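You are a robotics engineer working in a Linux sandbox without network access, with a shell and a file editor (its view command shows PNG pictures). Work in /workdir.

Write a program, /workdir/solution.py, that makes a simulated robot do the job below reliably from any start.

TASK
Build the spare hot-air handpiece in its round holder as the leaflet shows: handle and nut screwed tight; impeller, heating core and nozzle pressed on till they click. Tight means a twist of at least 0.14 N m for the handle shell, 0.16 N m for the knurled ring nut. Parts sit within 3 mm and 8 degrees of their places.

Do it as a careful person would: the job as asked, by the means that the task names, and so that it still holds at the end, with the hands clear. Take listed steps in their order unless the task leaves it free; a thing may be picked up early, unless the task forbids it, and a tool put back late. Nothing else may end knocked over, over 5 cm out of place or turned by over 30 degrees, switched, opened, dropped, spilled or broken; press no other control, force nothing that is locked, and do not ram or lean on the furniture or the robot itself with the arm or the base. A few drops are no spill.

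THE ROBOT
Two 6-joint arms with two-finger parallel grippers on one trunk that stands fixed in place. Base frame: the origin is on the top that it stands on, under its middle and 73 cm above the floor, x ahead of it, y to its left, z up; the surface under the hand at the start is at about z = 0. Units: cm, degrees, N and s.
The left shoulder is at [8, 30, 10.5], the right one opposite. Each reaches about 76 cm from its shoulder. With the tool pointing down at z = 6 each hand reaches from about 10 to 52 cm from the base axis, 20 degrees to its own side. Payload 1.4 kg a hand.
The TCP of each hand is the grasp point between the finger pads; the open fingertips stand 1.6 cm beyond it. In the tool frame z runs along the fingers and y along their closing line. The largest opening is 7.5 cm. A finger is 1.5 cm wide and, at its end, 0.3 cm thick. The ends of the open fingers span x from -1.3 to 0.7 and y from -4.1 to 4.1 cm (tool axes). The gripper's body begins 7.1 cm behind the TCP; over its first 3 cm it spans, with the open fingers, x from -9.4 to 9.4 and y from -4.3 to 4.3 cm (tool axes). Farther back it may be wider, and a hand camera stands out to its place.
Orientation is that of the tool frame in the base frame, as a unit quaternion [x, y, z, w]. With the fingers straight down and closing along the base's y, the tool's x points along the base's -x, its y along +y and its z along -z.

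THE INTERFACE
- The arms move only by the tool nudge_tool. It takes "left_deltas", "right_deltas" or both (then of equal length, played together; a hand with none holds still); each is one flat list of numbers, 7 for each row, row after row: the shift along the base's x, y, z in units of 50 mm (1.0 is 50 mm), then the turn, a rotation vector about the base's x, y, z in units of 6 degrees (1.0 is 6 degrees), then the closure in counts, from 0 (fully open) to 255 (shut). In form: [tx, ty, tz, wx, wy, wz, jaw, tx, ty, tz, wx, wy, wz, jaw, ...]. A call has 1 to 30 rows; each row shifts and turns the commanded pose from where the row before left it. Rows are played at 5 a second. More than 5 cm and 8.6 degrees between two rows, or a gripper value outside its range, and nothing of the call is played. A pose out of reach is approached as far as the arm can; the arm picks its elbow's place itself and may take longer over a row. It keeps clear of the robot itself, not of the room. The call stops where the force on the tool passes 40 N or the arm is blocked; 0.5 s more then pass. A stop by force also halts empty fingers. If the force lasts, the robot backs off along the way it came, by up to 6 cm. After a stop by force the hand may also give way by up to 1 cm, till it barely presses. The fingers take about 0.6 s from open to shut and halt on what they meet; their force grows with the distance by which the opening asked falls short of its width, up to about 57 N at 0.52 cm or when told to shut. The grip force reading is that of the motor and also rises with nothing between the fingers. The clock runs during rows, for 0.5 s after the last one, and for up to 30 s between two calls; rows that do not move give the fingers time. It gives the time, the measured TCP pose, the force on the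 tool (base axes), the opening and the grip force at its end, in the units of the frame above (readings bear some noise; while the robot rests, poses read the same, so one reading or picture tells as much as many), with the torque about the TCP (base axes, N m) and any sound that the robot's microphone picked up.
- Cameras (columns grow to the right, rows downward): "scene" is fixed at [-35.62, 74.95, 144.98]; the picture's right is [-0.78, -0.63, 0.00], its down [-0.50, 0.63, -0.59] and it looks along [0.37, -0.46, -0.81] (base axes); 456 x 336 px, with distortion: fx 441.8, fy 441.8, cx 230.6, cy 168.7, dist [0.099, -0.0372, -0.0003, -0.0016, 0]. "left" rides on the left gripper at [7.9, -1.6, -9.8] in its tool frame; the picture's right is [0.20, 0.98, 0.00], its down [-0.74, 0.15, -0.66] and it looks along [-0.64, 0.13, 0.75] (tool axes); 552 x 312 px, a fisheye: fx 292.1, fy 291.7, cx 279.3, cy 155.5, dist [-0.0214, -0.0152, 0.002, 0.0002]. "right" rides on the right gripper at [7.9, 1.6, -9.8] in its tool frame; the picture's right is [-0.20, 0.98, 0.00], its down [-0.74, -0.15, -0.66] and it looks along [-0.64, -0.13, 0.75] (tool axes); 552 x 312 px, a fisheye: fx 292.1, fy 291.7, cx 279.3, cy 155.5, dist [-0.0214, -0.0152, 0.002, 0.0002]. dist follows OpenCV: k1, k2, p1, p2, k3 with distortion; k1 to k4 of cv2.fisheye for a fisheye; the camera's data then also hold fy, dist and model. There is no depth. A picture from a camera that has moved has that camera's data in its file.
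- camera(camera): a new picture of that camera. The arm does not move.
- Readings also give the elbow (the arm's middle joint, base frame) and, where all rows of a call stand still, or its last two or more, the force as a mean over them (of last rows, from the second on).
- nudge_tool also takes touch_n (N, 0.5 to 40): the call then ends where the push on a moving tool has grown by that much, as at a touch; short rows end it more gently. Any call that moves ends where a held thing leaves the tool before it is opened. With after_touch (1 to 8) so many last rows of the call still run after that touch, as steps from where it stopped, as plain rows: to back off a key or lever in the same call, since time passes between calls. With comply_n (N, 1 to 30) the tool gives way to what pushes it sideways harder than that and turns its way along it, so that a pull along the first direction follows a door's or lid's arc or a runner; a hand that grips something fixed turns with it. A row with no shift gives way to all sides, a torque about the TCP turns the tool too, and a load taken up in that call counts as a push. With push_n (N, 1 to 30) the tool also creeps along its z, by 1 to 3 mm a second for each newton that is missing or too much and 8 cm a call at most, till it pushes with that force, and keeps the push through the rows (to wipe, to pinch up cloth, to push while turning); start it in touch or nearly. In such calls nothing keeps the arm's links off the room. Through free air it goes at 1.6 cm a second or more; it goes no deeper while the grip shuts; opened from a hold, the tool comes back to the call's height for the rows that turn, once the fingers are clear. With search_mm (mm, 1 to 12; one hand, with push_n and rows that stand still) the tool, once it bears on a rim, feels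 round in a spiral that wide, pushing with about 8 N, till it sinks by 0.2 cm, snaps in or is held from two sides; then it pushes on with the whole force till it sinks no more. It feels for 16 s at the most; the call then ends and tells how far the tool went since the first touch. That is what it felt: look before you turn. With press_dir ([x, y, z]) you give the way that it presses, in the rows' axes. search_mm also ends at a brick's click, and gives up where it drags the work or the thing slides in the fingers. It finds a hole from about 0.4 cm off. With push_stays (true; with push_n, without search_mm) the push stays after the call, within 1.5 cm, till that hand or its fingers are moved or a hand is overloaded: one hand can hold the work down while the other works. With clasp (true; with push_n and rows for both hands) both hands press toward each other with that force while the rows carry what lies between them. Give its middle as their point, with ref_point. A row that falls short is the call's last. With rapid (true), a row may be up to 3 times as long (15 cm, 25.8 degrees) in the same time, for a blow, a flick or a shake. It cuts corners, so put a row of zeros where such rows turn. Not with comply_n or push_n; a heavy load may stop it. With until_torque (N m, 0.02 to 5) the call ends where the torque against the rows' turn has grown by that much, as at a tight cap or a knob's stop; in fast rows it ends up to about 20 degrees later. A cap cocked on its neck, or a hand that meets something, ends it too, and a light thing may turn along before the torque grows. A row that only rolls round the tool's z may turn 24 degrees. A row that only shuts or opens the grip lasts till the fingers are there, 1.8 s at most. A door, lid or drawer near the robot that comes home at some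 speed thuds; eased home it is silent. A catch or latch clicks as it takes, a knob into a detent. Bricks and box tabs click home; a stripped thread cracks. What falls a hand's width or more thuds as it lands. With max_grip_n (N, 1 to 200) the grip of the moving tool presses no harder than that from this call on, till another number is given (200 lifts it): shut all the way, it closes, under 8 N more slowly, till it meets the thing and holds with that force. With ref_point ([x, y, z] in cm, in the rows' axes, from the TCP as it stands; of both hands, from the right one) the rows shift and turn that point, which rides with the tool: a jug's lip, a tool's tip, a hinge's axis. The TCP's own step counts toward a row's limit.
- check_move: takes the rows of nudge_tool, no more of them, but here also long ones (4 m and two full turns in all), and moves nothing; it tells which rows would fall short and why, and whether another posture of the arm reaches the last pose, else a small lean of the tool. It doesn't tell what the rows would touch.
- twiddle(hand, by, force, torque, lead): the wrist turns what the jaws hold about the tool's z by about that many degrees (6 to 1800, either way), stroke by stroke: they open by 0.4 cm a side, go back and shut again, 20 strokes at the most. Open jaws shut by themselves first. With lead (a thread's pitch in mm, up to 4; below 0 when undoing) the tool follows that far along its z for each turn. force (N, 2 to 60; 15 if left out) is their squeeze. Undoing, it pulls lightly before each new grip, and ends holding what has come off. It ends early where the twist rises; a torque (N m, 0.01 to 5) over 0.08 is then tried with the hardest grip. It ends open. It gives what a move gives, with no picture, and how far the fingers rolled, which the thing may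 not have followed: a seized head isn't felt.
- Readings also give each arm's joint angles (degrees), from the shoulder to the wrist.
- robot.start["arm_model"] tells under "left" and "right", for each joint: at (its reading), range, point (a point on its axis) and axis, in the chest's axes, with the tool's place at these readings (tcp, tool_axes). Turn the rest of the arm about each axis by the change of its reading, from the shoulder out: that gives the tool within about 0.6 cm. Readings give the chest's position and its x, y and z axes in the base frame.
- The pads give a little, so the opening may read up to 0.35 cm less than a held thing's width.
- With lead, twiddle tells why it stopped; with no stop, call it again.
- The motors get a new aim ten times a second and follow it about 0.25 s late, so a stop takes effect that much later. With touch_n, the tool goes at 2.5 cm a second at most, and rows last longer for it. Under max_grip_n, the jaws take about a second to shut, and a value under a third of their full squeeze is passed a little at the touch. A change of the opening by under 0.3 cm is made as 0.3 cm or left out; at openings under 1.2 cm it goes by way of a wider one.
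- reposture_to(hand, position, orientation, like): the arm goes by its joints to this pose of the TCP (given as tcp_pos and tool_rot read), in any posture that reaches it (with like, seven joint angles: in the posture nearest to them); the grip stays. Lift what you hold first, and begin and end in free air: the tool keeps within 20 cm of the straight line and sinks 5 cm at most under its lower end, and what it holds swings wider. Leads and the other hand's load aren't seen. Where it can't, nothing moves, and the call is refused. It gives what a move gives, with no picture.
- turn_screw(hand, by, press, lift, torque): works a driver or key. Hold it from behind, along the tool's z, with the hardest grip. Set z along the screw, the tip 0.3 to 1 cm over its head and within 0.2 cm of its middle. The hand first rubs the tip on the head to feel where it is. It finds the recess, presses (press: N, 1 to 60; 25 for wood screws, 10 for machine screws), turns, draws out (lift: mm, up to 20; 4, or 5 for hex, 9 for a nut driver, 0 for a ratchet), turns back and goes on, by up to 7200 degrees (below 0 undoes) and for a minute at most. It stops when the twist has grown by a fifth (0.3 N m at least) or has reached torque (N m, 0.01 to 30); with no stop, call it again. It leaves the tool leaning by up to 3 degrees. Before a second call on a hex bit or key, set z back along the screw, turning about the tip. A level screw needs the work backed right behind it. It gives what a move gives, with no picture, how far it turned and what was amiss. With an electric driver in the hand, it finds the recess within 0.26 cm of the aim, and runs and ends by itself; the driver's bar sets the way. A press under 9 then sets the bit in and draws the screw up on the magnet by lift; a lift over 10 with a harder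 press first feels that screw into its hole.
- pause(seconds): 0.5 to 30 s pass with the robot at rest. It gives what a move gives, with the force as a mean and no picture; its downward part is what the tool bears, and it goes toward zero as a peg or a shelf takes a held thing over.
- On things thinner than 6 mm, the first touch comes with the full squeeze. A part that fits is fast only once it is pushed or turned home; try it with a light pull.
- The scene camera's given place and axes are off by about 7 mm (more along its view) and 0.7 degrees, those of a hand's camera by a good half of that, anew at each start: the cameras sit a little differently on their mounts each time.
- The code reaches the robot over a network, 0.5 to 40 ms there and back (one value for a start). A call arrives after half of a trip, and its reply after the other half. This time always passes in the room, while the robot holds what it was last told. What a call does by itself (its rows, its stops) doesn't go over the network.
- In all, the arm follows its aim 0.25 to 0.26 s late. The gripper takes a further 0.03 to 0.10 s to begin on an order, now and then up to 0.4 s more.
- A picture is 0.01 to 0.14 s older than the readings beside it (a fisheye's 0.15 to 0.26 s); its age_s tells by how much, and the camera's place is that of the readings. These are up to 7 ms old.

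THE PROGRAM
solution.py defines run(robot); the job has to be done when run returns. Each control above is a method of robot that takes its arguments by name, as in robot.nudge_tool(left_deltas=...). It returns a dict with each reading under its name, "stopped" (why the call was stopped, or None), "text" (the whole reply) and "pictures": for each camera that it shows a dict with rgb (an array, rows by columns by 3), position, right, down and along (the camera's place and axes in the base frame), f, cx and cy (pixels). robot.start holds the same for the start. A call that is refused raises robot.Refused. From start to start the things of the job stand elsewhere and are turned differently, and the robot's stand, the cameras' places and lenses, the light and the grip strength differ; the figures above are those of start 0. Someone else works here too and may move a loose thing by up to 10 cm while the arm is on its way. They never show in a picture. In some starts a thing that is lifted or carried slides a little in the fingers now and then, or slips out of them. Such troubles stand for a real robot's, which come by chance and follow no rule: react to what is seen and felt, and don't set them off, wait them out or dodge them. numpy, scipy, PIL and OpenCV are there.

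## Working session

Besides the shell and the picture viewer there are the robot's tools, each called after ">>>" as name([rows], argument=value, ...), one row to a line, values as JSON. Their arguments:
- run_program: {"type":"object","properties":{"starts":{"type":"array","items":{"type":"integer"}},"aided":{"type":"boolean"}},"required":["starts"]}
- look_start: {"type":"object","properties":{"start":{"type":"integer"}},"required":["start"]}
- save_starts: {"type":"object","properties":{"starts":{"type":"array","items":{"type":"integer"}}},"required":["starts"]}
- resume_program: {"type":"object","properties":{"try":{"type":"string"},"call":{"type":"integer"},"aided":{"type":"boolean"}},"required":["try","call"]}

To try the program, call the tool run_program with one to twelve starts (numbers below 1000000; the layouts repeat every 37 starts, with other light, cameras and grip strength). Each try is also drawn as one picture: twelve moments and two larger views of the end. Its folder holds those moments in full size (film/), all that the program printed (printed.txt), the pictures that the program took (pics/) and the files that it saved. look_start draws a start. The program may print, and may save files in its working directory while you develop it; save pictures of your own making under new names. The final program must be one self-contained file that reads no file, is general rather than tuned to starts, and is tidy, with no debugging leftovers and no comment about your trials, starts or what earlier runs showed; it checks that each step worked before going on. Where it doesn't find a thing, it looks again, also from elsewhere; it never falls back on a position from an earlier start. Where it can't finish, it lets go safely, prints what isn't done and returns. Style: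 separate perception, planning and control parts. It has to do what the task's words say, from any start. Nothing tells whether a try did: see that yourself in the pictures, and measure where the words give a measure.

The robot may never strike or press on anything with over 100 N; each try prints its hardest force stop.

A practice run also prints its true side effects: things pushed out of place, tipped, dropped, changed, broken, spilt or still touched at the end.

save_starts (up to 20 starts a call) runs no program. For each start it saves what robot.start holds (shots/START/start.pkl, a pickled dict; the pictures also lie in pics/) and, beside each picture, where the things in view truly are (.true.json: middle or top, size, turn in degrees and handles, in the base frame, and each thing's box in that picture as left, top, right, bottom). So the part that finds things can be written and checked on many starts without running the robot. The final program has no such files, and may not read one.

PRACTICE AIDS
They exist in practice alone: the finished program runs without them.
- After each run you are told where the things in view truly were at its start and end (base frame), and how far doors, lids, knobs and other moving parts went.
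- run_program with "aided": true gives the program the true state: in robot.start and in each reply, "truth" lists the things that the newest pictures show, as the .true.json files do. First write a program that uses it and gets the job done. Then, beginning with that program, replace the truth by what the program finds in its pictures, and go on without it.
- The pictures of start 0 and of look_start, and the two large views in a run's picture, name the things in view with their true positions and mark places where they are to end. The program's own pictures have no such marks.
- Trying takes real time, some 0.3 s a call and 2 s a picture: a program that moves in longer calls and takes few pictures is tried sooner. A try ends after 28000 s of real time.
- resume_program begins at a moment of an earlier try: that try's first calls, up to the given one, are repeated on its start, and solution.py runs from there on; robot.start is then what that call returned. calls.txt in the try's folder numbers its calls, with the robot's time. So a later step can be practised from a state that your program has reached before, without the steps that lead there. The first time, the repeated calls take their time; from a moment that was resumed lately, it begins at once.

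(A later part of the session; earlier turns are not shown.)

```bash
cd /workdir; cut -c1-230 runs/026_start1/log.txt | head -50
```

```text
PLAN 24.276328414525345 left None [ 0.91 -0.24 -0.34] [ 27.08 -12.01   0.77] [ 0.5  -0.    0.87]
4 t=1329 w=6 take nozzle z 1.90 tilt 114.5/115 err [-3.  -1.3  0.3] moved [-2.32 -1.47  0.07  0.07 -0.06  0.09] play [ 0.15  0.09 -0.42  0.04 -0.04 -0.  ] sup 0.62
16 t=1341 w=10 gripped 3.03 3.12 [-0.82 -0.18 -1.94  0.04  0.06 -0.01]
nozzle [26.3, -11.9, 1.9] foot 0.05 tilt 0 yaw -170.0 [ 26.7  -11.95   1.85]
PLAN 9.832971119785277 left 0.0 [ 0.17 -0.62 -0.77] [33.01  3.99 23.2 ] [0. 0. 1.]
26 t=1357 w=17 take nozzle z -0.01 tilt 0.0/0 err [ 0.5 -1.2 -0.6] moved [-3.54 -0.76 -0.09  0.05  0.02 -0.  ] play [-0.04  0.19 -0.35 -0.14  0.09 -0.02] sup 0.48
32 t=1364 w=20 gripped 3.01 3.12 [ 0.19 -1.43  1.1  -0.18 -0.08 -0.04]
37 t=1372 w=27 measure nozzle z 25.19 tilt 2.2/1 err [ 0.7  1.4 -0.6] | barrel z 16.02 tilt 0.3/0 err [0.3 0.5 0.2] | rel [-0.69 -0.57 91.68] sup [0.48 0.7  0.64 0.72] ang 2.5 play [ 0.07  0.44 -0.14  0.11  0.05  0.03] [ 0.35 -0.6
== state nozzle_over call 48
50 t=1380 w=38 measure nozzle z 23.84 tilt 1.7/1 err [ 0.3  0.7 -0.1] | barrel z 16.02 tilt 0.2/0 err [0.2 0.3 0.2] | rel [-1.4  -0.05 78.2 ] sup [0.45 0.57 0.63 0.71] ang 1.8 play [ 0.13  0.13 -0.52  0.09  0.09  0.02] [-0.08 -0.1
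61 t=1390 w=49    down 23.12 [-0.66  0.85] 2.02 [1.2 0.5 2.9]
nozzle [33.1, 3.7, 25.2] foot 23.35 tilt 2 yaw 175.0 | barrel [33.0, 3.9, 19.7] foot 16.00 tilt 0 yaw -28.0
== state nozzle_rest call 63
65 t=1393 w=53    press [-0.89  1.25 -1.81  0.49  0.34 -0.07] 2.55 [ 0.6 -0.6  2.2]
66 t=1395 w=55    press [-1.06  1.59 -3.93  0.5   0.38 -0.02] 5.02 [ 1.2 -0.5  6.3]
67 t=1396 w=57    press [-1.16  2.16 -6.81  0.88  0.74  0.13] 7.32 [-0.3 -1.4  6.2]
68 t=1397 w=59    press [-0.76  2.36 -8.67  0.82  0.47  0.2 ] 9.80 [-0.3  0.1  9.3]
69 t=1399 w=60    press [ -1.69   2.04 -10.3    0.65   0.59   0.22] 12.36 [ 0.9 -0.1 14.1]
   [call 70 nudge_tool] {} STOP: None | heard: snap
70 t=1400 w=62    press [ -2.26   2.41 -14.39   1.03   1.02   0.  ] 14.44 [-0.3  0.8 13.8]
75 t=1404 w=67 measure nozzle z 22.32 tilt 0.5/1 err [0.8 0.3 0.7] | barrel z 16.06 tilt 0.2/0 err [0.5 0.2 0.6] | rel [-0.2  -0.39 62.63] sup [0.39 0.67 0.43 0.6 ] ang 0.3 play [-0.47 -0.21  0.52  0.06 -0.12 -0.05] [ 0.1  -0.29 -
nozzle [33.0, 3.9, 24.1] foot 22.25 tilt 1 yaw 174.0 | barrel [33.0, 3.9, 19.7] foot 16.00 tilt 0 yaw -28.0
```

```bash
cd /workdir; ls; ls src dev; wc -l src/*.py dev/*.py; cat src/a_geometry.py
```

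```text
dev
pics
runs
shots
solution.py
src
start0
view
dev:
aid.py
ba1.py
base.py
base2.py
cam.py
crops.py
e1.py
e2.py
err1.py
fing.py
fing2.py
fing3.py
fit0.py
h1.py
k1.py
kin.py
leaf.py
lib.py
m0.py
m1.py
m2.py
m3.py
mk.py
mont.py
p1.py
p2.py
p3.py
p4.py
p5.py
s1.pkl
sc1.py
sc2.py
sc3.py
sh1.py
sh2.py
show.py
t.py
tab.py

src:
a_geometry.py
b_perception.py
d_planning.py
e_control.py
f_job.py
   411 src/a_geometry.py
   420 src/b_perception.py
   517 src/d_planning.py
   166 src/e_control.py
   260 src/f_job.py
    69 dev/aid.py
    35 dev/ba1.py
    31 dev/base.py
    40 dev/base2.py
    12 dev/cam.py
    14 dev/crops.py
    12 dev/e1.py
    23 dev/e2.py
    27 dev/err1.py
    29 dev/fing.py
    14 dev/fing2.py
    46 dev/fing3.py
   161 dev/fit0.py
    13 dev/h1.py
    18 dev/k1.py
    34 dev/kin.py
    16 dev/leaf.py
    39 dev/lib.py
   119 dev/m0.py
    47 dev/m1.py
    17 dev/m2.py
    19 dev/m3.py
    13 dev/mk.py
     5 dev/mont.py
    44 dev/p1.py
    16 dev/p2.py
    12 dev/p3.py
    14 dev/p4.py
    14 dev/p5.py
    25 dev/sc1.py
    16 dev/sc2.py
    18 dev/sc3.py
    24 dev/sh1.py
    51 dev/sh2.py
    13 dev/show.py
    24 dev/t.py
    11 dev/tab.py
  2909 total
"""Builds the spare hot-air handpiece in its holder, step by step as the leaflet shows.

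The file has four parts: geometry (the robot and the parts), perception, planning and control.
Lengths are in cm, angles in radians unless a name says otherwise, poses are 4 x 4 matrices in the base frame.
"""
import functools
import itertools
from collections import namedtuple

import cv2
import numpy as np
from scipy.optimize import least_squares
from scipy.spatial import ConvexHull
from scipy.spatial.transform import Rotation

# ======================================================================================================================
# Geometry: poses, the arms, the hands and the parts
# ======================================================================================================================

DEG = np.pi / 180
EX, EY, EZ = np.eye(3)
SIDES = ("left", "right")


def unit(v):
    return v / (np.linalg.norm(v, axis=-1, keepdims=True) + 1e-12)


def wrap(angle):
    return (angle + np.pi) % (2 * np.pi) - np.pi


def heading(angle):
    return np.stack([np.cos(angle), np.sin(angle), np.zeros_like(angle, dtype=float)], -1)


def azimuth(v):
    return np.arctan2(v[..., 1], v[..., 0])


def turn(rotvec):
    return Rotation.from_rotvec(rotvec).as_matrix()


def rotvec_of(matrix):
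    return Rotation.from_matrix(matrix).as_rotvec()


def about(axis, angle):
    """Rotation matrices about a base axis (0, 1 or 2), for one angle or many."""
    i, j = (axis + 1) % 3, (axis + 2) % 3
    m = np.zeros(np.shape(angle) + (3, 3))
    m[..., axis, axis] = 1
    m[..., i, i] = m[..., j, j] = np.cos(angle)
    m[..., j, i] = np.sin(angle)
    m[..., i, j] = -m[..., j, i]
    return m


def make_pose(position=(0, 0, 0), rotation=np.eye(3)):
    position, rotation = np.asarray(position, float), np.asarray(rotation, float)
    pose = np.zeros(np.broadcast_shapes(position.shape[:-1], rotation.shape[:-2]) + (4, 4))
    pose[..., :3, :3], pose[..., :3, 3], pose[..., 3, 3] = rotation, position, 1
    return pose


def inverse(pose):
    back = np.swapaxes(pose[..., :3, :3], -1, -2)
    return make_pose(-(back @ pose[..., :3, 3:])[..., 0], back)


def to_world(pose, points):
    return points @ np.swapaxes(pose[..., :3, :3], -1, -2) + pose[..., None, :3, 3]


def to_local(pose, points):
    return (points - pose[:3, 3]) @ pose[:3, :3]


def shifted(pose, shift):
    return make_pose(pose[..., :3, 3] + shift, pose[..., :3, :3])


def nudged(pose, twist):
    """The pose shifted by twist[:3] and turned about its own origin by twist[3:], both in base axes."""
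    return make_pose(pose[:3, 3] + twist[:3], turn(twist[3:]) @ pose[:3, :3])


def twist_between(a, b):
    return np.r_[b[:3, 3] - a[:3, 3], rotvec_of(b[:3, :3] @ a[:3, :3].T)]


def swing(a, b):
    """The smallest rotation that takes the unit vector a to b."""
    axis = np.cross(a, b)
    if np.linalg.norm(axis) < 1e-9:
        return np.eye(3) if a @ b > 0 else turn(np.pi * unit(np.cross(a, [0.3, 0.9, 0.1])))
    return turn(unit(axis) * np.arctan2(np.linalg.norm(axis), a @ b))


def angle_between(a, b):
    return np.arccos(np.clip(unit(a) @ unit(b), -1, 1))


TOOL_DOWN = np.diag([-1.0, 1.0, -1.0])


class Chain:
    """One arm as its motors see it: a base turn, three parallel pitch joints, a sideways tilt and a roll."""

    USED = [0, 1, 3, 4, 5, 6]
    ZERO_DEG = np.array([0, 0, 90, 90, 90, 0.0])
    AXES = np.array([EZ, EY, EY, EY, EX, EZ])
    STIFFNESS = np.array([8000, 8000, 8000, 1000, 1000, 1000.0])  # N cm per radian that the command is ahead

    def __init__(self, model, chest):
        points, axes = np.array(model["point"])[self.USED] + chest, unit(np.array(model["axis"])[self.USED])
        tcp = np.array(model["tcp"]) + chest
        for i, angle in enumerate((self.ZERO_DEG - np.array(model["at"])[self.USED]) * DEG):
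            r = turn(axes[i] * angle)
            points[i + 1:], axes[i + 1:] = (points[i + 1:] - points[i]) @ r.T + points[i], axes[i + 1:] @ r.T
            tcp = r @ (tcp - points[i]) + points[i]
        sign = np.sign((axes * self.AXES).sum(1))
        self.limits = np.sort(sign[:, None] * (np.array(model["range"])[self.USED] - self.ZERO_DEG[:, None]), 1) * DEG
        self.base = points[0] * [1, 1, 0]
        wrist = np.array([points[3, 0], 0, points[4, 2]])
        flat = [1, 0, 1]
        self.links = np.diff([self.base * flat, points[1] * flat, points[2] * flat, points[3] * flat, wrist, wrist,
                              tcp * flat], axis=0)

    def frames(self, q):
        """The frames that the six joints carry, and the tool's pose last; shape (..., 7, 4, 4)."""
        q = np.asarray(q)
        rotation, position, out = np.eye(3), self.base, []
        for i, axis in enumerate((2, 1, 1, 1, 0, 2)):
            rotation = rotation @ about(axis, q[..., i])
            out.append(make_pose(position, rotation))
            position = position + rotation @ self.links[i]
        return np.stack(out + [make_pose(position, rotation @ TOOL_DOWN)], -3)

    def tool(self, q):
        return self.frames(q)[..., 6, :, :]

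    @classmethod
    def axes_of(cls, frames):
        return (frames[..., :6, :3, :3] @ cls.AXES[..., None])[..., 0]

    def levers(self, q, point):
        """The lever about each joint of a downward force at a point (tool axes)."""
        frames = self.frames(q)
        arms = to_world(frames[..., 6, :, :], np.atleast_2d(point)) - frames[..., :6, :3, 3]
        return (np.cross(arms, -EZ) * self.axes_of(frames)).sum(-1)

    def softness(self, q, point):
        """How far below a point (tool axes) the command has to be for each newton that it presses down with."""
        return (self.levers(q, point) ** 2 / self.STIFFNESS).sum(-1)

    def solve(self, pose):
        """Joint angles for tool poses; a pose beyond the arm's length gives a straight elbow."""
        rotation = pose[..., :3, :3] @ TOOL_DOWN
        wrist = pose[..., :3, 3] - rotation @ self.links[5] - self.base
        q1 = azimuth(wrist)
        m = about(2, -q1) @ rotation
        pitch = np.arctan2(m[..., 0, 2], m[..., 2, 2])
        q5, q6 = np.arcsin(np.clip(-m[..., 1, 2], -1, 1)), np.arctan2(m[..., 1, 0], m[..., 1, 1])
        x = np.hypot(wrist[..., 0], wrist[..., 1]) - self.links[0, 0] - self.links[3, 2] * np.sin(pitch)
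        z = wrist[..., 2] - self.links[0, 2] - self.links[3, 2] * np.cos(pitch)
        upper, fore = np.linalg.norm(self.links[1:3], axis=1)
        lean_upper, lean_fore = np.arctan2(self.links[1:3, 0], self.links[1:3, 2])
        bend = np.arccos(np.clip((x * x + z * z - upper ** 2 - fore ** 2) / (2 * upper * fore), -1, 1))
        q2 = np.arctan2(x, z) - np.arctan2(fore * np.sin(bend), upper + fore * np.cos(bend)) - lean_upper
        q3 = bend + lean_upper - lean_fore
        return np.stack([q1, q2, q3, wrap(pitch - q2 - q3), q5, q6], -1)

    def room(self, q):
        """How far the joint nearest to an end of its range is from it; a nearly straight elbow counts as an end."""
        low = np.maximum(self.limits[:, 0], [-np.inf, -np.inf, -62 * DEG, -np.inf, -np.inf, -np.inf])
        return np.minimum(q - low, self.limits[:, 1] - q).min(-1)


def box_corners(x, y, z):
    return np.array(list(itertools.product(x, y, z)), float)


class Hull:
    """A convex piece of the hand: its faces hide things, points on its skin are checked for collisions."""

    def __init__(self, corners, spacing):
        self.corners = np.array(corners, float)
        hull = ConvexHull(self.corners)
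        self.planes = np.unique(hull.equations.round(5), axis=0)
        skin = []
        for triangle in self.corners[hull.simplices]:
            n = int(np.ceil(np.linalg.norm(triangle - np.roll(triangle, 1, 0), axis=1).max() / (spacing / 2)))
            weights = np.array([(i, j, n - i - j) for i in range(n + 1) for j in range(n + 1 - i)]) / n
            skin.extend(weights @ triangle)
        kept = self.corners
        for point in skin:
            if np.linalg.norm(kept - point, axis=1).min() > spacing * 0.8:
                kept = np.vstack([kept, point])
        self.skin = kept

    def hides(self, eye, points, margin):
        """Whether the straight lines from the eye to the points pass through the hull, grown by margin."""
        at_eye = self.planes[:, :3] @ eye + self.planes[:, 3] - margin
        rate = (points - eye) @ self.planes[:, :3].T
        cross = -at_eye / np.where(np.abs(rate) < 1e-9, 1e-9, rate)
        return np.where(rate < 0, cross, 0).max(1) < np.minimum(np.where(rate >= 0, cross, 1).min(1), 1)


# A finger in tool axes, with y counted outward from its pad.
FINGER_TIP = Hull([(0.58, 0, 1.58), (-0.67, 0, 1.55), (0.62, 0.24, 1.6), (-0.67, 0.24, 1.55), (0.58, 0.1, -1),
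                   (0.6, 0.72, -1), (-2.85, 0.1, -1), (-2.85, 0.72, -1)], 0.5)
FINGER_ROOT = Hull([(0.58, 0.1, -1), (0.6, 0.72, -1), (-2.85, 0.1, -1), (-2.85, 0.72, -1), (0.7, 2.25, -4.9),
                    (-6.3, 2.25, -4.9), (0.7, 2.5, -7.2), (0.6, 0.3, -7.2), (-8.6, 0.3, -7.2), (-8.6, 2.5, -7.2)], 1.3)
FINGER_EDGES = {"outer": [((0.66, 0.21, 1.6), (0.6, 0.715, -1.0)), ((0.6, 0.715, -1.0), (0.68, 2.23, -4.9))],
                "far": [((-0.67, -0.025, 1.51), (-5.17, 0.19, -3.7)), ((0.54, -0.03, 1.55), (-0.67, -0.025, 1.51))],
                "near": [((0.54, -0.03, 1.55), (0.515, 0.3, -5.3))]}
HAND_BODY = Hull(box_corners((-9.4, 0.9), (-4.6, 4.6), (-6.6, -10)), 2.0)
HAND_WRIST = Hull([(3.1 * np.cos(a) - 4.4, 3.1 * np.sin(a), z) for a in np.arange(8) * np.pi / 4 for z in (-9, -20)], 2.5)
CAMERA_HEAD = {side: Hull(box_corners((6.6, 9.8), (y - 1.9, y + 1.9), (-8.6, -12.6)), 1.8)
               for side, y in zip(SIDES, (-1.6, 1.6))}
CAMERA_STALK = Hull(box_corners((-2, 8), (-1, 1), (-10.6, -12.6)), 2.0)
CAMERA_MOUNT = {side: make_pose((7.865, -1.643 * s, -9.813), Rotation.from_matrix(
    [[0.203 * s, -0.7387, -0.6428], [0.9792, 0.1528 * s, 0.1336 * s], [-0.0005 * s, -0.6565, 0.7543]]).as_matrix())
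    for side, s in zip(SIDES, (1, -1))}
OPEN_GAP = 7.5


def finger_frames(gap):
    """From a finger's own axes to the tool's; the second finger is the mirror image of the first."""
    return [make_pose((0, s * gap / 2, 0), np.diag([1, s, 1])) for s in (1, -1)]


class Block:
    """A box, given by the pose of its middle and its half sizes."""

    def __init__(self, pose, half):
        self.pose, self.half = pose, np.array(half, float)
        self.bounds = pose[:3, 3] + np.outer((-1, 1), np.abs(pose[:3, :3]) @ self.half)

    def distance(self, points):
        beyond = np.abs(to_local(self.pose, points)) - self.half
        return np.linalg.norm(np.maximum(beyond, 0), axis=-1) + np.minimum(beyond.max(-1), 0)


class Shape:
    """A solid of revolution about z, from a profile of (radius, height) corners.

    A part that is not quite round has a block on it, and marks: further edges, as points and tangents.
    """

    CELL = 0.02

    def __init__(self, profile, block=None, marks=None):
        self.profile, self.block, self.marks = np.array(profile, float), block, marks
        self.radius, self.height = self.profile.max(0)
        self.span = self.radius if block is None else np.linalg.norm(np.abs(block.bounds[:, :2]).max(0))
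        self.reach = np.hypot(self.span, self.height / 2)
        solid = np.zeros((int(self.height / self.CELL) + 12, int(self.radius / self.CELL) + 8), np.uint8)
        cv2.fillPoly(solid, [np.round((self.profile / self.CELL + (0, 5)) * 16).astype(np.int32)], 1, shift=4)
        self.solid = cv2.erode(solid, np.ones((3, 3), np.uint8), borderValue=1).astype(bool)
        self.apart = cv2.distanceTransform(1 - solid, cv2.DIST_L2, 5) * self.CELL

    def distance(self, points):
        cell = np.stack([points[..., 2] / self.CELL + 5, np.hypot(points[..., 0], points[..., 1]) / self.CELL], -1)
        inside = np.clip(cell, 0, np.array(self.apart.shape) - 1)
        index = np.round(inside).astype(int)
        distance = np.hypot(self.apart[index[..., 0], index[..., 1]], np.linalg.norm(cell - inside, axis=-1) * self.CELL)
        return distance if self.block is None else np.minimum(distance, self.block.distance(points))

    def skin(self):
        """Points on the outside, about a centimetre apart."""
        spokes = heading(np.arange(10) * np.pi / 5)
        heights = np.linspace(0, self.height, int(self.height / 1.3) + 2)
        points = [self.radius_at(h - 0.1, h + 0.1) * spokes + h * EZ for h in heights]
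        if self.block is not None:
            points.append(to_world(self.block.pose, box_corners(*[(-1, 1)] * 3) * self.block.half))
        return np.vstack(points)

    def hides(self, eye, points):
        """Whether the solid lies between the eye and the points (all in its own frame)."""
        ray = unit(eye - points)
        a = (ray[:, :2] ** 2).sum(1) + 1e-9
        b = (points[:, :2] * ray[:, :2]).sum(1) / a
        root = np.sqrt(np.maximum(b * b - ((points[:, :2] ** 2).sum(1) - self.radius ** 2) / a, 0))
        ends = (np.array([0, self.height]) - points[:, 2:]) / (ray[:, 2:] + 1e-9)
        near = np.maximum(np.maximum(-b - root, ends.min(1)), 0.03)
        far = np.minimum(np.minimum(-b + root, ends.max(1)), np.linalg.norm(eye - points, axis=1))
        hidden = far > near
        steps = near[hidden, None] + (far - near)[hidden, None] * np.linspace(0, 1, 48) ** 1.3
        p = points[hidden, None] + steps[..., None] * ray[hidden, None]
        rows = np.clip(p[..., 2] / self.CELL + 5.5, 0, len(self.solid) - 1).astype(int)
        columns = np.minimum(np.hypot(p[..., 0], p[..., 1]) / self.CELL + 0.5, self.solid.shape[1] - 1).astype(int)
        hidden[hidden] = self.solid[rows, columns].any(1)
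        return hidden

    def outline(self, eye, step):
        """Points and tangents on the rims and side contours that the eye can see."""
        points, tangents = [], []
        for before, (r, h), after in zip(np.roll(self.profile, 1, 0), self.profile, np.roll(self.profile, -1, 0)):
            if r < 0.1:
                continue
            dr, dh = after - (r, h)
            if (r - before[0]) * dh - (h - before[1]) * dr > -1e-9 or dh > 0.3:
                count = max(8, int(2 * np.pi * r / step))
                spokes = heading(np.arange(count) * 2 * np.pi / count)
                points.append(r * spokes + h * EZ)
                tangents.append(spokes @ about(2, np.pi / 2).T)
            cosine = (r + dr / dh * (eye[2] - h)) / (np.hypot(eye[0], eye[1]) + 1e-9) if dh > 0.3 else 1
            if abs(cosine) < 1:
                count = max(2, int(dh / step))
                share = (np.arange(count)[:, None] + 0.5) / count
                for spoke in heading(azimuth(eye) + np.array([1, -1]) * np.arccos(cosine)):
                    points.append((r + share * dr) * spoke + (h + share * dh) * EZ)
                    tangents.append(np.tile(unit(dr * spoke + dh * EZ), (count, 1)))
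        if self.marks is not None:
            every = max(1, int(step / 0.2))
            points.append(self.marks[0][::every])
            tangents.append(self.marks[1][::every])
        points, tangents = np.vstack(points), np.vstack(tangents)
        seen = ~self.hides(eye, points)
        return points[seen], tangents[seen]

    def radius_at(self, low, high):
        """The largest radius between two heights."""
        rows = self.solid[max(int(low / self.CELL) + 5, 0):max(int(high / self.CELL) + 6, 1)]
        return (np.flatnonzero(rows.any(0)).max() + 1) * self.CELL if rows.any() else 0.0


def tube(outer, inner, height, chamfer=0.12):
    return [(inner + chamfer, 0), (outer, 0), (outer, height), (inner + chamfer, height), (inner, height - chamfer),
            (inner, chamfer)]


PLATE_HALF, PLATE_TOP, BOLT_OFFSET, BOLT_RADIUS = 5.2, 0.8, 4.2, 0.42
BOLTS = box_corners((-BOLT_OFFSET, BOLT_OFFSET), (-BOLT_OFFSET, BOLT_OFFSET), (PLATE_TOP + 0.03,))


def holder_marks():
    """The edges of the holder's plate and of its four bolt heads."""
    along = np.arange(-4.2, 4.21, 0.2)[:, None]
    spokes, sides = heading(np.arange(15) * 2 * np.pi / 15), heading(np.arange(4) * np.pi / 2)
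    quarter = about(2, np.pi / 2)
    points = [PLATE_HALF * s + along * (quarter @ s) + PLATE_TOP * EZ for s in sides]
    tangents = [np.tile(quarter @ s, (len(along), 1)) for s in sides]
    return (np.vstack(points + [bolt + BOLT_RADIUS * spokes for bolt in BOLTS]),
            np.vstack(tangents + [spokes @ quarter.T] * 4))


STUB_HEIGHT, STUB_RADIUS = 1.2, 0.52


def stub_marks():
    """The two sides of the drum's cable stub, as seen from above."""
    points = box_corners(np.arange(2.9, 4.2, 0.1), (-STUB_RADIUS, STUB_RADIUS), (STUB_HEIGHT,))
    return np.vstack([points[::2], points[1::2]]), np.tile(EX, (len(points), 1))


PROFILES = {
    "holder": [(2.7, 0.8), (3.38, 0.8), (3.38, 2.8), (2.9, 2.8), (2.7, 2.58)],
    "drum": [(0, 0), (2.64, 0), (2.64, 3.15), (2.44, 3.15), (2.44, 3.88), (2.36, 4.0), (2.24, 4.0), (2.2, 0.4),
             (1.55, 0.4), (1.55, 1.42), (1.37, 1.42), (1.22, 1.27), (1.22, 0.4), (0, 0.4)],
    "motor": [(0, 0), (1.19, 0), (1.19, 3.96), (0.42, 4.0), (0.2, 4.05), (0.19, 5.2), (0, 5.2)],
    "damper": [(1.37, 0), (1.95, 0), (2.1, 0.15), (2.1, 2.65), (1.95, 2.8), (1.37, 2.8), (1.22, 2.65), (1.22, 0.15)],
    "impeller": [(0.2, 0), (1.95, 0), (1.95, 1.4), (1.47, 1.4), (1.47, 0.2), (0.5, 0.2), (0.5, 1.4), (0.2, 1.4)],
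    "handle": [(2.55, 0), (2.82, 0), (2.83, 3.4), (2.1, 4.65), (1.7, 4.65), (1.7, 11.2), (1.63, 11.3), (1.63, 12.2),
               (0.3, 12.2), (0.3, 13.1), (0, 13.1), (0, 4), (2.5, 3)],
    "sleeve": tube(2.11, 1.72, 5.0),
    "trim": tube(2.2, 1.72, 1.2),
    "core": [(0.35, 0), (1.01, 0), (1.01, 1.0), (0.7, 1.0), (0.7, 6.3), (0.58, 6.4), (0, 6.4), (0, 1), (0.35, 1)],
    "mica": [(0.74, 0), (1.0, 0), (1.0, 5.0), (0.74, 5.0)],
    "barrel": [(1.06, 0), (1.62, 0), (1.62, 0.2), (1.28, 0.2), (1.28, 7.37), (1.06, 7.4)],
    "insulator": [(1.32, 0), (1.62, 0), (1.62, 0.8), (1.32, 0.8)],
    "nut": [(1.7, 0), (2.13, 0), (2.14, 2.42), (1.92, 2.7), (1.32, 2.7), (1.32, 2.2), (1.7, 2.2)],
    "guard": tube(1.68, 1.32, 3.2, 0.1),
    "nozzle": [(1.35, 0), (1.55, 0), (1.55, 1.35), (0.38, 2.6), (0.38, 3.7), (0, 3.7), (0, 2.2), (1.35, 1.2)],
}
EXTRAS = {"holder": (Block(make_pose((0, 0, PLATE_TOP / 2)), (PLATE_HALF, PLATE_HALF, PLATE_TOP / 2)), holder_marks()),
          "drum": (Block(make_pose((3.6, 0, STUB_HEIGHT)), (1.05, STUB_RADIUS, STUB_RADIUS)), stub_marks())}
SHAPES = {name: Shape(profile, *EXTRAS.get(name, ())) for name, profile in PROFILES.items()}


def resting(name, tilt):
    """The pose of a part that touches the bench at this tilt (0 is upright), with its middle over the origin."""
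    shape, rotation = SHAPES[name], about(1, tilt)
    lowest = (shape.profile @ (-abs(np.sin(tilt)), np.cos(tilt))).min()
    return make_pose(-rotation[:, 2] * (shape.height / 2, 0, 0) - lowest * EZ, rotation)


def lying_tilt(name):
    """The tilt at which a part lies on its side: that of the longest flank of its hull."""
    profile = SHAPES[name].profile
    corners = profile[ConvexHull(profile).vertices]
    flanks = np.roll(corners, -1, 0) - corners
    return azimuth(flanks[flanks[:, 1].argmax()])


def lowest_point(name, pose):
    profile, downhill = SHAPES[name].profile, unit(-pose[2, :3] * (1, 1, 0))
    points = to_world(pose, profile[:, :1] * downhill + profile[:, 1:] * EZ)
    return points[points[:, 2].argmin()]


def settled(name, pose):
    """The pose that a part tips into when it is let go just above the bench."""
    tilt = angle_between(pose[:3, 2], EZ)
    tilt = 0 if tilt < 45 * DEG else np.pi if tilt > 150 * DEG else lying_tilt(name)
    pivot, axis = lowest_point(name, pose), np.sin(tilt) * heading(azimuth(pose[:3, 2])) + np.cos(tilt) * EZ
    pose = make_pose(pivot, swing(pose[:3, 2], axis)) @ make_pose(-pivot) @ pose
    return shifted(pose, -lowest_point(name, pose)[2] * EZ)
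```

```bash
cd /workdir; cat src/b_perception.py
```

```text
# ======================================================================================================================
# Perception: pictures, the fit of outlines to their edges, and the arms' calibration
# ======================================================================================================================

class Calibration:
    """How an arm's true pose follows from its readings.

    The values: six joint offsets, a shift and a tilt of the base, the camera's seat, and four joints' sag per cm of lever.
    """

    USUAL = np.r_[np.zeros(17), np.array([0.005, 0.01, 0.035, 0.07]) * DEG]
    SPREAD = np.r_[np.full(6, 2.5 * DEG), np.full(3, 1.0), np.full(2, 0.7 * DEG), np.full(3, 0.3), np.full(3, 0.3 * DEG),
                   np.array([0.01, 0.015, 0.015, 0.04]) * DEG]
    HAND_MASS = np.array([-3.0, 0, -10])

    def __init__(self, chain, side):
        self.chain, self.side, self.values = chain, side, self.USUAL.copy()

    @property
    def footing(self):
        tilt = turn(np.r_[self.values[9:11], 0])
        return make_pose(self.chain.base - tilt @ self.chain.base + self.values[6:9], tilt)

    @property
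    def mount(self):
        return nudged(CAMERA_MOUNT[self.side], self.values[11:17])

    def offsets(self, q):
        return self.values[:6] + np.r_[0, self.values[17:], 0] * self.chain.levers(q, self.HAND_MASS)

    def frames(self, q):
        return self.footing @ self.chain.frames(q + self.offsets(q))

    def tool(self, q):
        return self.frames(q)[..., 6, :, :]

    def solve(self, pose):
        """The joint readings at which the tool truly has this pose."""
        q = self.chain.solve(inverse(self.footing) @ pose)
        return q - self.offsets(q - self.offsets(q))

    def jacobian(self, q, point):
        """The twist about a point that rides with the camera, for a change of each of the values."""
        frames = self.frames(q)
        axes = np.vstack([Chain.axes_of(frames), np.eye(3)[:2]])
        pivots = np.vstack([frames[:6, :3, 3], frames[[0, 0], :3, 3]])
        jacobian = np.zeros((6, len(self.values)))
        jacobian[:, [0, 1, 2, 3, 4, 5, 9, 10]] = np.vstack([np.cross(axes, point - pivots).T, axes.T])
        jacobian[:3, 6:9] = np.eye(3)
        jacobian[:3, 11:14] = jacobian[3:, 14:17] = frames[6, :3, :3]
        jacobian[:, 17:] = jacobian[:, 1:5] * self.chain.levers(q, self.HAND_MASS)[1:5]
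        return jacobian


class Body:
    """A thing with its estimated pose, the pose it is expected in, and how far off that may be."""

    def __init__(self, name, pose):
        self.name, self.shape, self.pose = name, SHAPES[name], pose
        self.expect(0.1, 0.1 * DEG)

    @property
    def axis(self):
        return self.pose[:3, 2]

    @property
    def foot(self):
        return self.pose[:3, 3]

    @property
    def middle(self):
        return self.at(self.shape.height / 2)

    @property
    def bounds(self):
        extent = self.shape.span * np.sqrt(np.maximum(1 - self.axis ** 2, 0)) + self.shape.height / 2 * np.abs(self.axis)
        return self.middle - extent, self.middle + extent

    def at(self, height):
        return self.foot + self.axis * height

    def expect(self, shift, tilt, spin=1e-3, axes=np.eye(3), pivot=None, parent=None):
        """Sets the prior: spreads of the pivot's shift and of the tilt along these axes, and of the spin.

        With a parent (another body, or the picture of the hand that holds it) the expected pose rides with that.
        """
        self.parent, self.expected = parent, self.pose if parent is None else inverse(parent.pose) @ self.pose
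        lever = np.zeros(3) if pivot is None else pivot - self.foot
        rows = np.zeros((7, 6))
        rows[:3] = np.hstack([axes.T, np.cross(lever, axes.T)]) / np.reshape(shift, (-1, 1))
        rows[3:6, 3:] = axes.T @ (np.eye(3) - np.outer(self.axis, self.axis)) / np.reshape(tilt, (-1, 1))
        rows[6, 3:] = self.axis / spin
        self.stiffness = rows.T @ rows
        return self

    def add_prior(self, normal):
        terms, expected = [(self, np.eye(6))], self.expected
        if self.parent is not None:
            expected, carried = self.parent.pose @ expected, np.eye(6)
            carried[:3, 3:] = np.cross(self.foot - self.parent.pose[:3, 3], np.eye(3))
            terms.append((self.parent, -carried))
        normal.add(terms, twist_between(self.pose, expected), self.stiffness)

    def distance(self, points):
        return self.shape.distance(to_local(self.pose, points))


class Picture:
    """A hand camera's picture, with the joint readings at that moment and the hands that may hide things in it."""

    PLAY = np.r_[np.full(3, 0.05), np.full(3, 0.12 * DEG)]

    def __init__(self, data, calibration, gap, slack=0.0, other_hand=None):
        self.calibration, self.gap, self.other_hand = calibration, gap, other_hand
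        self.rgb = data["rgb"]
        self.smooth = cv2.GaussianBlur(self.rgb.astype(np.float32), (0, 0), 0.6)
        self.focal, self.centre = np.array([data["f"], data["fy"]]), np.array([data["cx"], data["cy"]])
        self.lens = np.r_[np.array(data["dist"])[::-1], 1]
        axes = Rotation.from_matrix(np.array([data["right"], data["down"], data["along"]]).T).as_matrix()
        self.q = calibration.chain.solve(make_pose(data["position"], axes) @ inverse(CAMERA_MOUNT[calibration.side])) + slack
        self.play = np.zeros(6)
        self.refresh()

    def refresh(self):
        self.pose = nudged(self.calibration.tool(self.q) @ self.calibration.mount, self.play)
        self.tool = self.pose @ inverse(self.calibration.mount)
        self.eye = self.pose[:3, 3]

    def edges(self):
        return edge_field(self.smooth, 1.2)

    def project(self, points, camera=None):
        p = to_local(self.pose if camera is None else camera, points)
        off_axis = np.hypot(p[..., 0], p[..., 1]) + 1e-9
        angle = np.minimum(np.arctan2(off_axis, p[..., 2]), 1.4)
        return p[..., :2] * (angle * np.polyval(self.lens, angle * angle) / off_axis)[..., None] * self.focal + self.centre

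    def rays(self, pixels):
        p = (pixels - self.centre) / self.focal
        bent = np.linalg.norm(p, axis=-1, keepdims=True) + 1e-9
        angle = bent
        for _ in range(6):
            angle = bent / np.polyval(self.lens, angle * angle)
        return np.concatenate([p / bent * np.sin(angle), np.cos(angle)], -1) @ self.pose[:3, :3].T

    def on_level(self, pixels, height):
        """Where the rays through these pixels meet a level plane."""
        rays = self.rays(pixels)
        return self.eye + rays * (height - self.eye[2]) / np.minimum(rays[..., 2:], -1e-3)

    def contains(self, pixels, border=3):
        size = np.array(self.rgb.shape[1::-1])
        inside = ((pixels > border) & (pixels < size - 1 - border)).all(-1)
        return inside & (np.linalg.norm(pixels - self.centre, axis=-1) < 1.0 * self.focal[0])

    def hidden_by_hands(self, points):
        hidden = hand_hides(self.tool, self.gap, self.eye, points, 0.08)
        if self.other_hand is not None:
            calibration, q, gap = self.other_hand
            hidden |= hand_hides(calibration.tool(q), gap, self.eye, points, 0.15, calibration.side)
        return hidden

    def sample(self, pixels, image=None):
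        grid = np.atleast_3d(pixels if pixels.ndim == 3 else pixels[None]).astype(np.float32)
        values = cv2.remap(self.smooth if image is None else image, grid, None, cv2.INTER_LINEAR,
                           borderMode=cv2.BORDER_REPLICATE)
        return values if pixels.ndim == 3 else values[0]

    def edge_profile(self, pixels, normals, reach):
        """Steps along the normals and the contrast across them there; contrast along them counts against it."""
        steps = np.arange(-reach - 0.5, reach + 0.75, 0.5)
        along = normals[:, ::-1] * (-1, 1)
        left, middle, right = (self.sample((pixels + k * along)[:, None] + steps[:, None] * normals[:, None])
                               for k in (-1, 0, 1))
        mean = (left + middle + right) / 3
        across = np.linalg.norm(mean[:, 2:] - mean[:, :-2], axis=2)
        lengthwise = np.linalg.norm(left - right, axis=2)[:, 1:-1] / 2
        scale = np.sqrt(mean[:, 1:-1].mean(2) + 25) / 2.2
        return steps[1:-1], across, np.maximum(across - lengthwise, 0) / scale

    def match(self, pixels, normals, width):
        """For each outline point, the distance to the likeliest edge along its normal, and that edge's worth (0 to 1)."""
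        steps, across, contrast = self.edge_profile(pixels, normals, max(np.ceil(2 * width), 2))
        peak = (across[:, 1:-1] >= across[:, :-2]) & (across[:, 1:-1] > across[:, 2:])
        score = peak * (contrast / (contrast + 1.5))[:, 1:-1] * np.exp(-0.5 * (steps[1:-1] / width) ** 2)
        i, k = np.arange(len(pixels)), score.argmax(1) + 1
        a, b, c = across[i, k - 1], across[i, k], across[i, k + 1]
        distance = steps[k] + 0.5 * np.clip(0.5 * (a - c) / np.minimum(a - 2 * b + c, -1e-6), -0.5, 0.5)
        return distance, (score.max(1) > 0.01) * contrast[i, k] ** 2 / (contrast[i, k] ** 2 + 1)


def hand_hides(tool, gap, eye, points, margin, whole_side=None):
    """Whether a hand stands between the eye and the points; with a side, its wrist and camera count too."""
    pieces = [(hull, tool @ frame, grow) for frame in finger_frames(gap)
              for hull, grow in ((FINGER_TIP, margin), (FINGER_ROOT, margin + 0.08))] + [(HAND_BODY, tool, margin + 0.2)]
    if whole_side:
        pieces += [(hull, tool, margin) for hull in (HAND_WRIST, CAMERA_STALK, CAMERA_HEAD[whole_side])]
    hidden = np.zeros(len(points), bool)
    for hull, pose, grow in pieces:
        hidden |= hull.hides(to_local(pose, eye), to_local(pose, points), grow)
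    return hidden


class Outline:
    """The points of a body's outline that a picture should show."""

    def __init__(self, picture, body, others=()):
        self.picture, self.body = picture, body
        distance = np.linalg.norm(body.middle - picture.eye)
        reach = body.shape.reach / distance
        self.points = self.tangents = np.zeros((0, 3))
        self.count = self.possible = 0
        if not picture.contains(picture.project(body.middle), -reach * 330) and reach < 0.3:
            if angle_between(body.middle - picture.eye, picture.pose[:3, 2]) > 1.0 + reach:
                return
        local, tangents = body.shape.outline(to_local(body.pose, picture.eye), max(0.2, distance / 75))
        points = to_world(body.pose, local)
        seen = picture.contains(picture.project(points))
        seen[seen] = ~picture.hidden_by_hands(points[seen])
        for other in others:
            span = reach + other.shape.reach / np.linalg.norm(other.middle - picture.eye)
            if other is not body and seen.any() and angle_between(other.middle - picture.eye, body.middle - picture.eye) < span:
                seen[seen] = ~other.shape.hides(to_local(other.pose, picture.eye), to_local(other.pose, points[seen]))
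        self.points, self.tangents, self.count, self.possible = local[seen], tangents[seen], seen.sum(), len(seen)

    def place(self, pose=None):
        """The points in the base frame, their pixels, and the outline's normals in the picture."""
        pose = self.body.pose if pose is None else pose
        points = to_world(pose, self.points)
        pixels = self.picture.project(points)
        along = unit(self.picture.project(to_world(pose, self.points + 0.01 * self.tangents)) - pixels)
        return points, pixels, along[..., ::-1] * (-1, 1)

    def fit(self, poses=None, shifts=0.0):
        """How well the outline lies on edges, summed over its points, for many poses or many shifts in the picture."""
        _, pixels, normals = self.place(poses)
        return (self.picture.sample(pixels + shifts, self.picture.edges) * double_angle(normals)).sum((1, 2))

    def support(self):
        """The share of the outline that lies on edges."""
        distance, worth = self.picture.match(*self.place()[1:], 1.0)
        return float(np.mean(worth * np.exp(-(distance / 1.2) ** 2)))


def outlines_of(pictures, bodies, others=()):
    found = (Outline(picture, body, list(bodies) + list(others)) for picture in pictures for body in bodies)
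    return [outline for outline in found if outline.count >= 8]


def slopes(picture, points, pixels, normals, camera=None):
    """How far each outline point moves along its normal (pixels) for a shift of one cm along each axis."""
    return np.stack([((picture.project(points + 1e-3 * e, camera) - pixels) * normals).sum(1) for e in np.eye(3)], 1) * 1e3


def finger_outline(gap, eye):
    """Points and tangents, in tool axes, on the edges of the fingers that stand out against the background."""
    points, tangents = [], []
    for frame in finger_frames(gap):
        inward = -to_local(frame, eye)[1]
        kinds = ["outer"] + ["far"] * bool(inward > 0.6) + ["near"] * bool(inward < -0.3)
        for a, b in (np.array(edge) for kind in kinds for edge in FINGER_EDGES[kind]):
            share = np.linspace(0.1, 0.85, int(np.linalg.norm(b - a) * 3) + 1)[:, None]
            points.append(to_world(frame, a + share * (b - a)))
            tangents.append(np.tile(frame[:3, :3] @ unit(b - a), (len(share), 1)))
    return np.vstack(points), np.vstack(tangents)


class Normal:
    """The normal equations of one least-squares step, over blocks of unknowns that belong to objects."""

    def __init__(self, blocks):
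        self.slots, size = {}, 0
        for owner, length in blocks:
            self.slots[id(owner)], size = np.arange(size, size + length), size + length
        self.matrix, self.vector = np.zeros((size, size)), np.zeros(size)

    def add(self, terms, residual, weight, doubt=None):
        """Adds equations; doubt is how the residuals may all be off together, by one unknown of unit spread."""
        terms = [(self.slots[id(owner)], jacobian) for owner, jacobian in terms if id(owner) in self.slots]
        if terms:
            slots, jacobian = np.concatenate([t[0] for t in terms]), np.hstack([t[1] for t in terms])
            weighted = jacobian.T @ weight if weight.ndim == 2 else jacobian.T * weight
            if doubt is not None:
                weighted = weighted - np.outer(weighted @ doubt, weight * doubt) / (1 + weight @ doubt ** 2)
            self.matrix[np.ix_(slots, slots)] += weighted @ jacobian
            self.vector[slots] += weighted @ residual

    def solve(self):
        step = np.linalg.solve(self.matrix, self.vector)
        return lambda owner: step[self.slots[id(owner)]]

    def covariance(self, owner):
        slots = self.slots[id(owner)]
        return np.linalg.inv(self.matrix)[np.ix_(slots, slots)]


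def edge_weight(distance, worth, width):
    """The weight of an edge point; neighbours along an outline share much of their error."""
    return worth / (1 + (distance / (0.6 * width)) ** 2) / (0.7 * width) ** 2


SIZE_DOUBT = 0.015


def adjust(pictures, free, fixed=(), widths=(3, 2, 1.5, 1, 1), calibrate=False, play=1.0, others=()):
    """Moves the free bodies, the cameras within their play and, if asked, the calibrations until outlines lie on edges."""
    calibrations = list({id(p.calibration): p.calibration for p in pictures}.values()) if calibrate else []
    bodies, normal, outlines = list(free) + list(fixed), None, []
    for n, width in enumerate(widths):
        if n % 2 == 0:
            outlines = outlines_of(pictures, bodies, others)
        normal = Normal([(c, len(c.values)) for c in calibrations] + [(x, 6) for x in list(free) + list(pictures) * (play > 0)])
        for outline in outlines:
            picture, body = outline.picture, outline.body
            points, pixels, normals = outline.place()
            distance, worth = picture.match(pixels, normals, width)
            slope = slopes(picture, points, pixels, normals)
            by_camera = -np.hstack([slope, np.cross(points - picture.eye, slope)])
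            terms = [(body, np.hstack([slope, np.cross(points - body.foot, slope)])), (picture, by_camera)]
            if calibrate:
                terms.append((picture.calibration, by_camera @ picture.calibration.jacobian(picture.q, picture.eye)))
            normal.add(terms, distance, edge_weight(distance, worth, width), SIZE_DOUBT * slope @ (body.middle - picture.eye))
        for picture in pictures if calibrate else ():
            add_finger_edges(normal, picture, min(width, 2), 3 / len(pictures))
        apply_step(normal, pictures, free, calibrations, play)
    return normal


def register(picture, bodies, others=(), reach=7):
    """Turns the camera, by up to so many pixels, to where the bodies' outlines lie best on edges."""
    shifts = box_corners(*[np.arange(-reach, reach + 0.5, 0.7)] * 2, [0])[:, :2]
    outlines = outlines_of([picture], bodies, others)
    if outlines:
        fit = sum(outline.fit(shifts=shifts[:, None]) for outline in outlines) / sum(outline.count for outline in outlines)
        across, down = shifts[(fit - 0.06 * (shifts ** 2).sum(1) / reach ** 2).argmax()] / picture.focal
        picture.play = picture.play + np.r_[0, 0, 0, picture.pose[:3, :3] @ (down, -across, 0)]
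        picture.refresh()


def best_pose(pictures, body, poses, penalty=0.0, others=()):
    """Moves the body to the one of these poses in which its outline lies best on edges."""
    outlines = outlines_of(pictures, [body], others)
    if outlines:
        fit = np.mean([outline.fit(poses) / outline.count for outline in outlines], 0)
        body.pose = poses[(fit - penalty).argmax()]


def find_in_hand(pictures, part, tool, others):
    """Finds a held part where it may have slid or turned between the pads."""
    for reach, stride in ((1.2, 0.2), (0.2, 0.05)):
        pivot = part.at(to_local(part.pose, to_world(tool, 0.8 * EZ))[0, 2])
        lever = np.linalg.norm(pivot - part.middle) + part.shape.reach
        along, across, swung = box_corners(*[np.arange(-r, r + stride / 2, stride)
                                             for r in (reach, min(reach, 0.6), stride * round(reach * lever / stride / 3))]).T
        moves = make_pose(pivot + along[:, None] * part.axis + across[:, None] * np.cross(tool[:3, 1], part.axis),
                          turn(swung[:, None] / lever * tool[:3, 1])) @ make_pose(-pivot)
        best_pose(pictures, part, moves @ part.pose, 0.05 * np.sqrt(along ** 2 + across ** 2 + (swung / 2) ** 2), others)


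def add_finger_edges(normal, picture, width, share):
    mount = picture.calibration.mount
    points, tangents = finger_outline(picture.gap, mount[:3, 3])
    pixels = picture.project(points, mount)
    normals = unit(picture.project(points + 0.01 * tangents, mount) - pixels)[:, ::-1] * (-1, 1)
    distance, worth = picture.match(pixels, normals, width)
    slope = slopes(picture, points, pixels, normals, mount)
    jacobian = np.zeros((len(points), len(picture.calibration.values)))
    jacobian[:, 11:17] = -np.hstack([slope, np.cross(points - mount[:3, 3], slope)])
    normal.add([(picture.calibration, jacobian)], distance, share * edge_weight(distance, worth, width))


def apply_step(normal, pictures, free, calibrations, play):
    """Adds the priors to the normal equations, solves them and moves everything by the result."""
    for calibration in calibrations:
        normal.add([(calibration, np.eye(len(calibration.values)))], calibration.USUAL - calibration.values,
                   calibration.SPREAD ** -2.0)
    for picture in pictures if play else ():
        normal.add([(picture, np.eye(6))], -picture.play, (play * Picture.PLAY) ** -2.0)
    for body in free:
        body.add_prior(normal)
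    step = normal.solve()
    for calibration in calibrations:
        calibration.values = calibration.values + step(calibration)
    for picture in pictures:
        picture.play = picture.play + (step(picture) if play else 0)
        picture.refresh()
    for body in free:
        body.pose = nudged(body.pose, step(body))


def find_camera_seat(pictures):
    """A first value for the camera's seat on the hand: where the fingers' edges lie in all of these pictures."""
    calibration = pictures[0].calibration
    field = np.mean([edge_field(picture.smooth, 1.5) for picture in pictures], 0)
    nominal = CAMERA_MOUNT[calibration.side]
    points, tangents = finger_outline(pictures[0].gap, nominal[:3, 3])
    best = np.zeros(3)
    for span in (0.9, 0.15):
        shifts = best + box_corners(*[np.linspace(-span, span, 19)] * 3)
        pixels = pictures[0].project(points - shifts[:, None], nominal)
        along = unit(pictures[0].project(points - shifts[:, None] + 0.01 * tangents, nominal) - pixels)
        best = shifts[(pictures[0].sample(pixels, field) * double_angle(along[..., ::-1] * (-1, 1))).sum((1, 2)).argmax()]
    calibration.values[11:14] = best
    for picture in pictures:
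        picture.refresh()


def double_angle(normals):
    return np.stack([normals[..., 0] ** 2 - normals[..., 1] ** 2, 2 * normals[..., 0] * normals[..., 1]], -1)


def edge_field(image, blur):
    """Per pixel, the direction across the local edge as a doubled angle, with a length of 0 (flat) to 1 (a clear edge)."""
    gx, gy = cv2.Sobel(image, -1, 1, 0) / 8, cv2.Sobel(image, -1, 0, 1) / 8
    xx, xy, yy = (gx * gx).sum(2), (gx * gy).sum(2), (gy * gy).sum(2)
    field = np.dstack([xx - yy, 2 * xy]) / (xx + yy + 0.25 * (image.mean(2) + 25))[..., None]
    return cv2.GaussianBlur(field, (0, 0), blur) if blur else field
```

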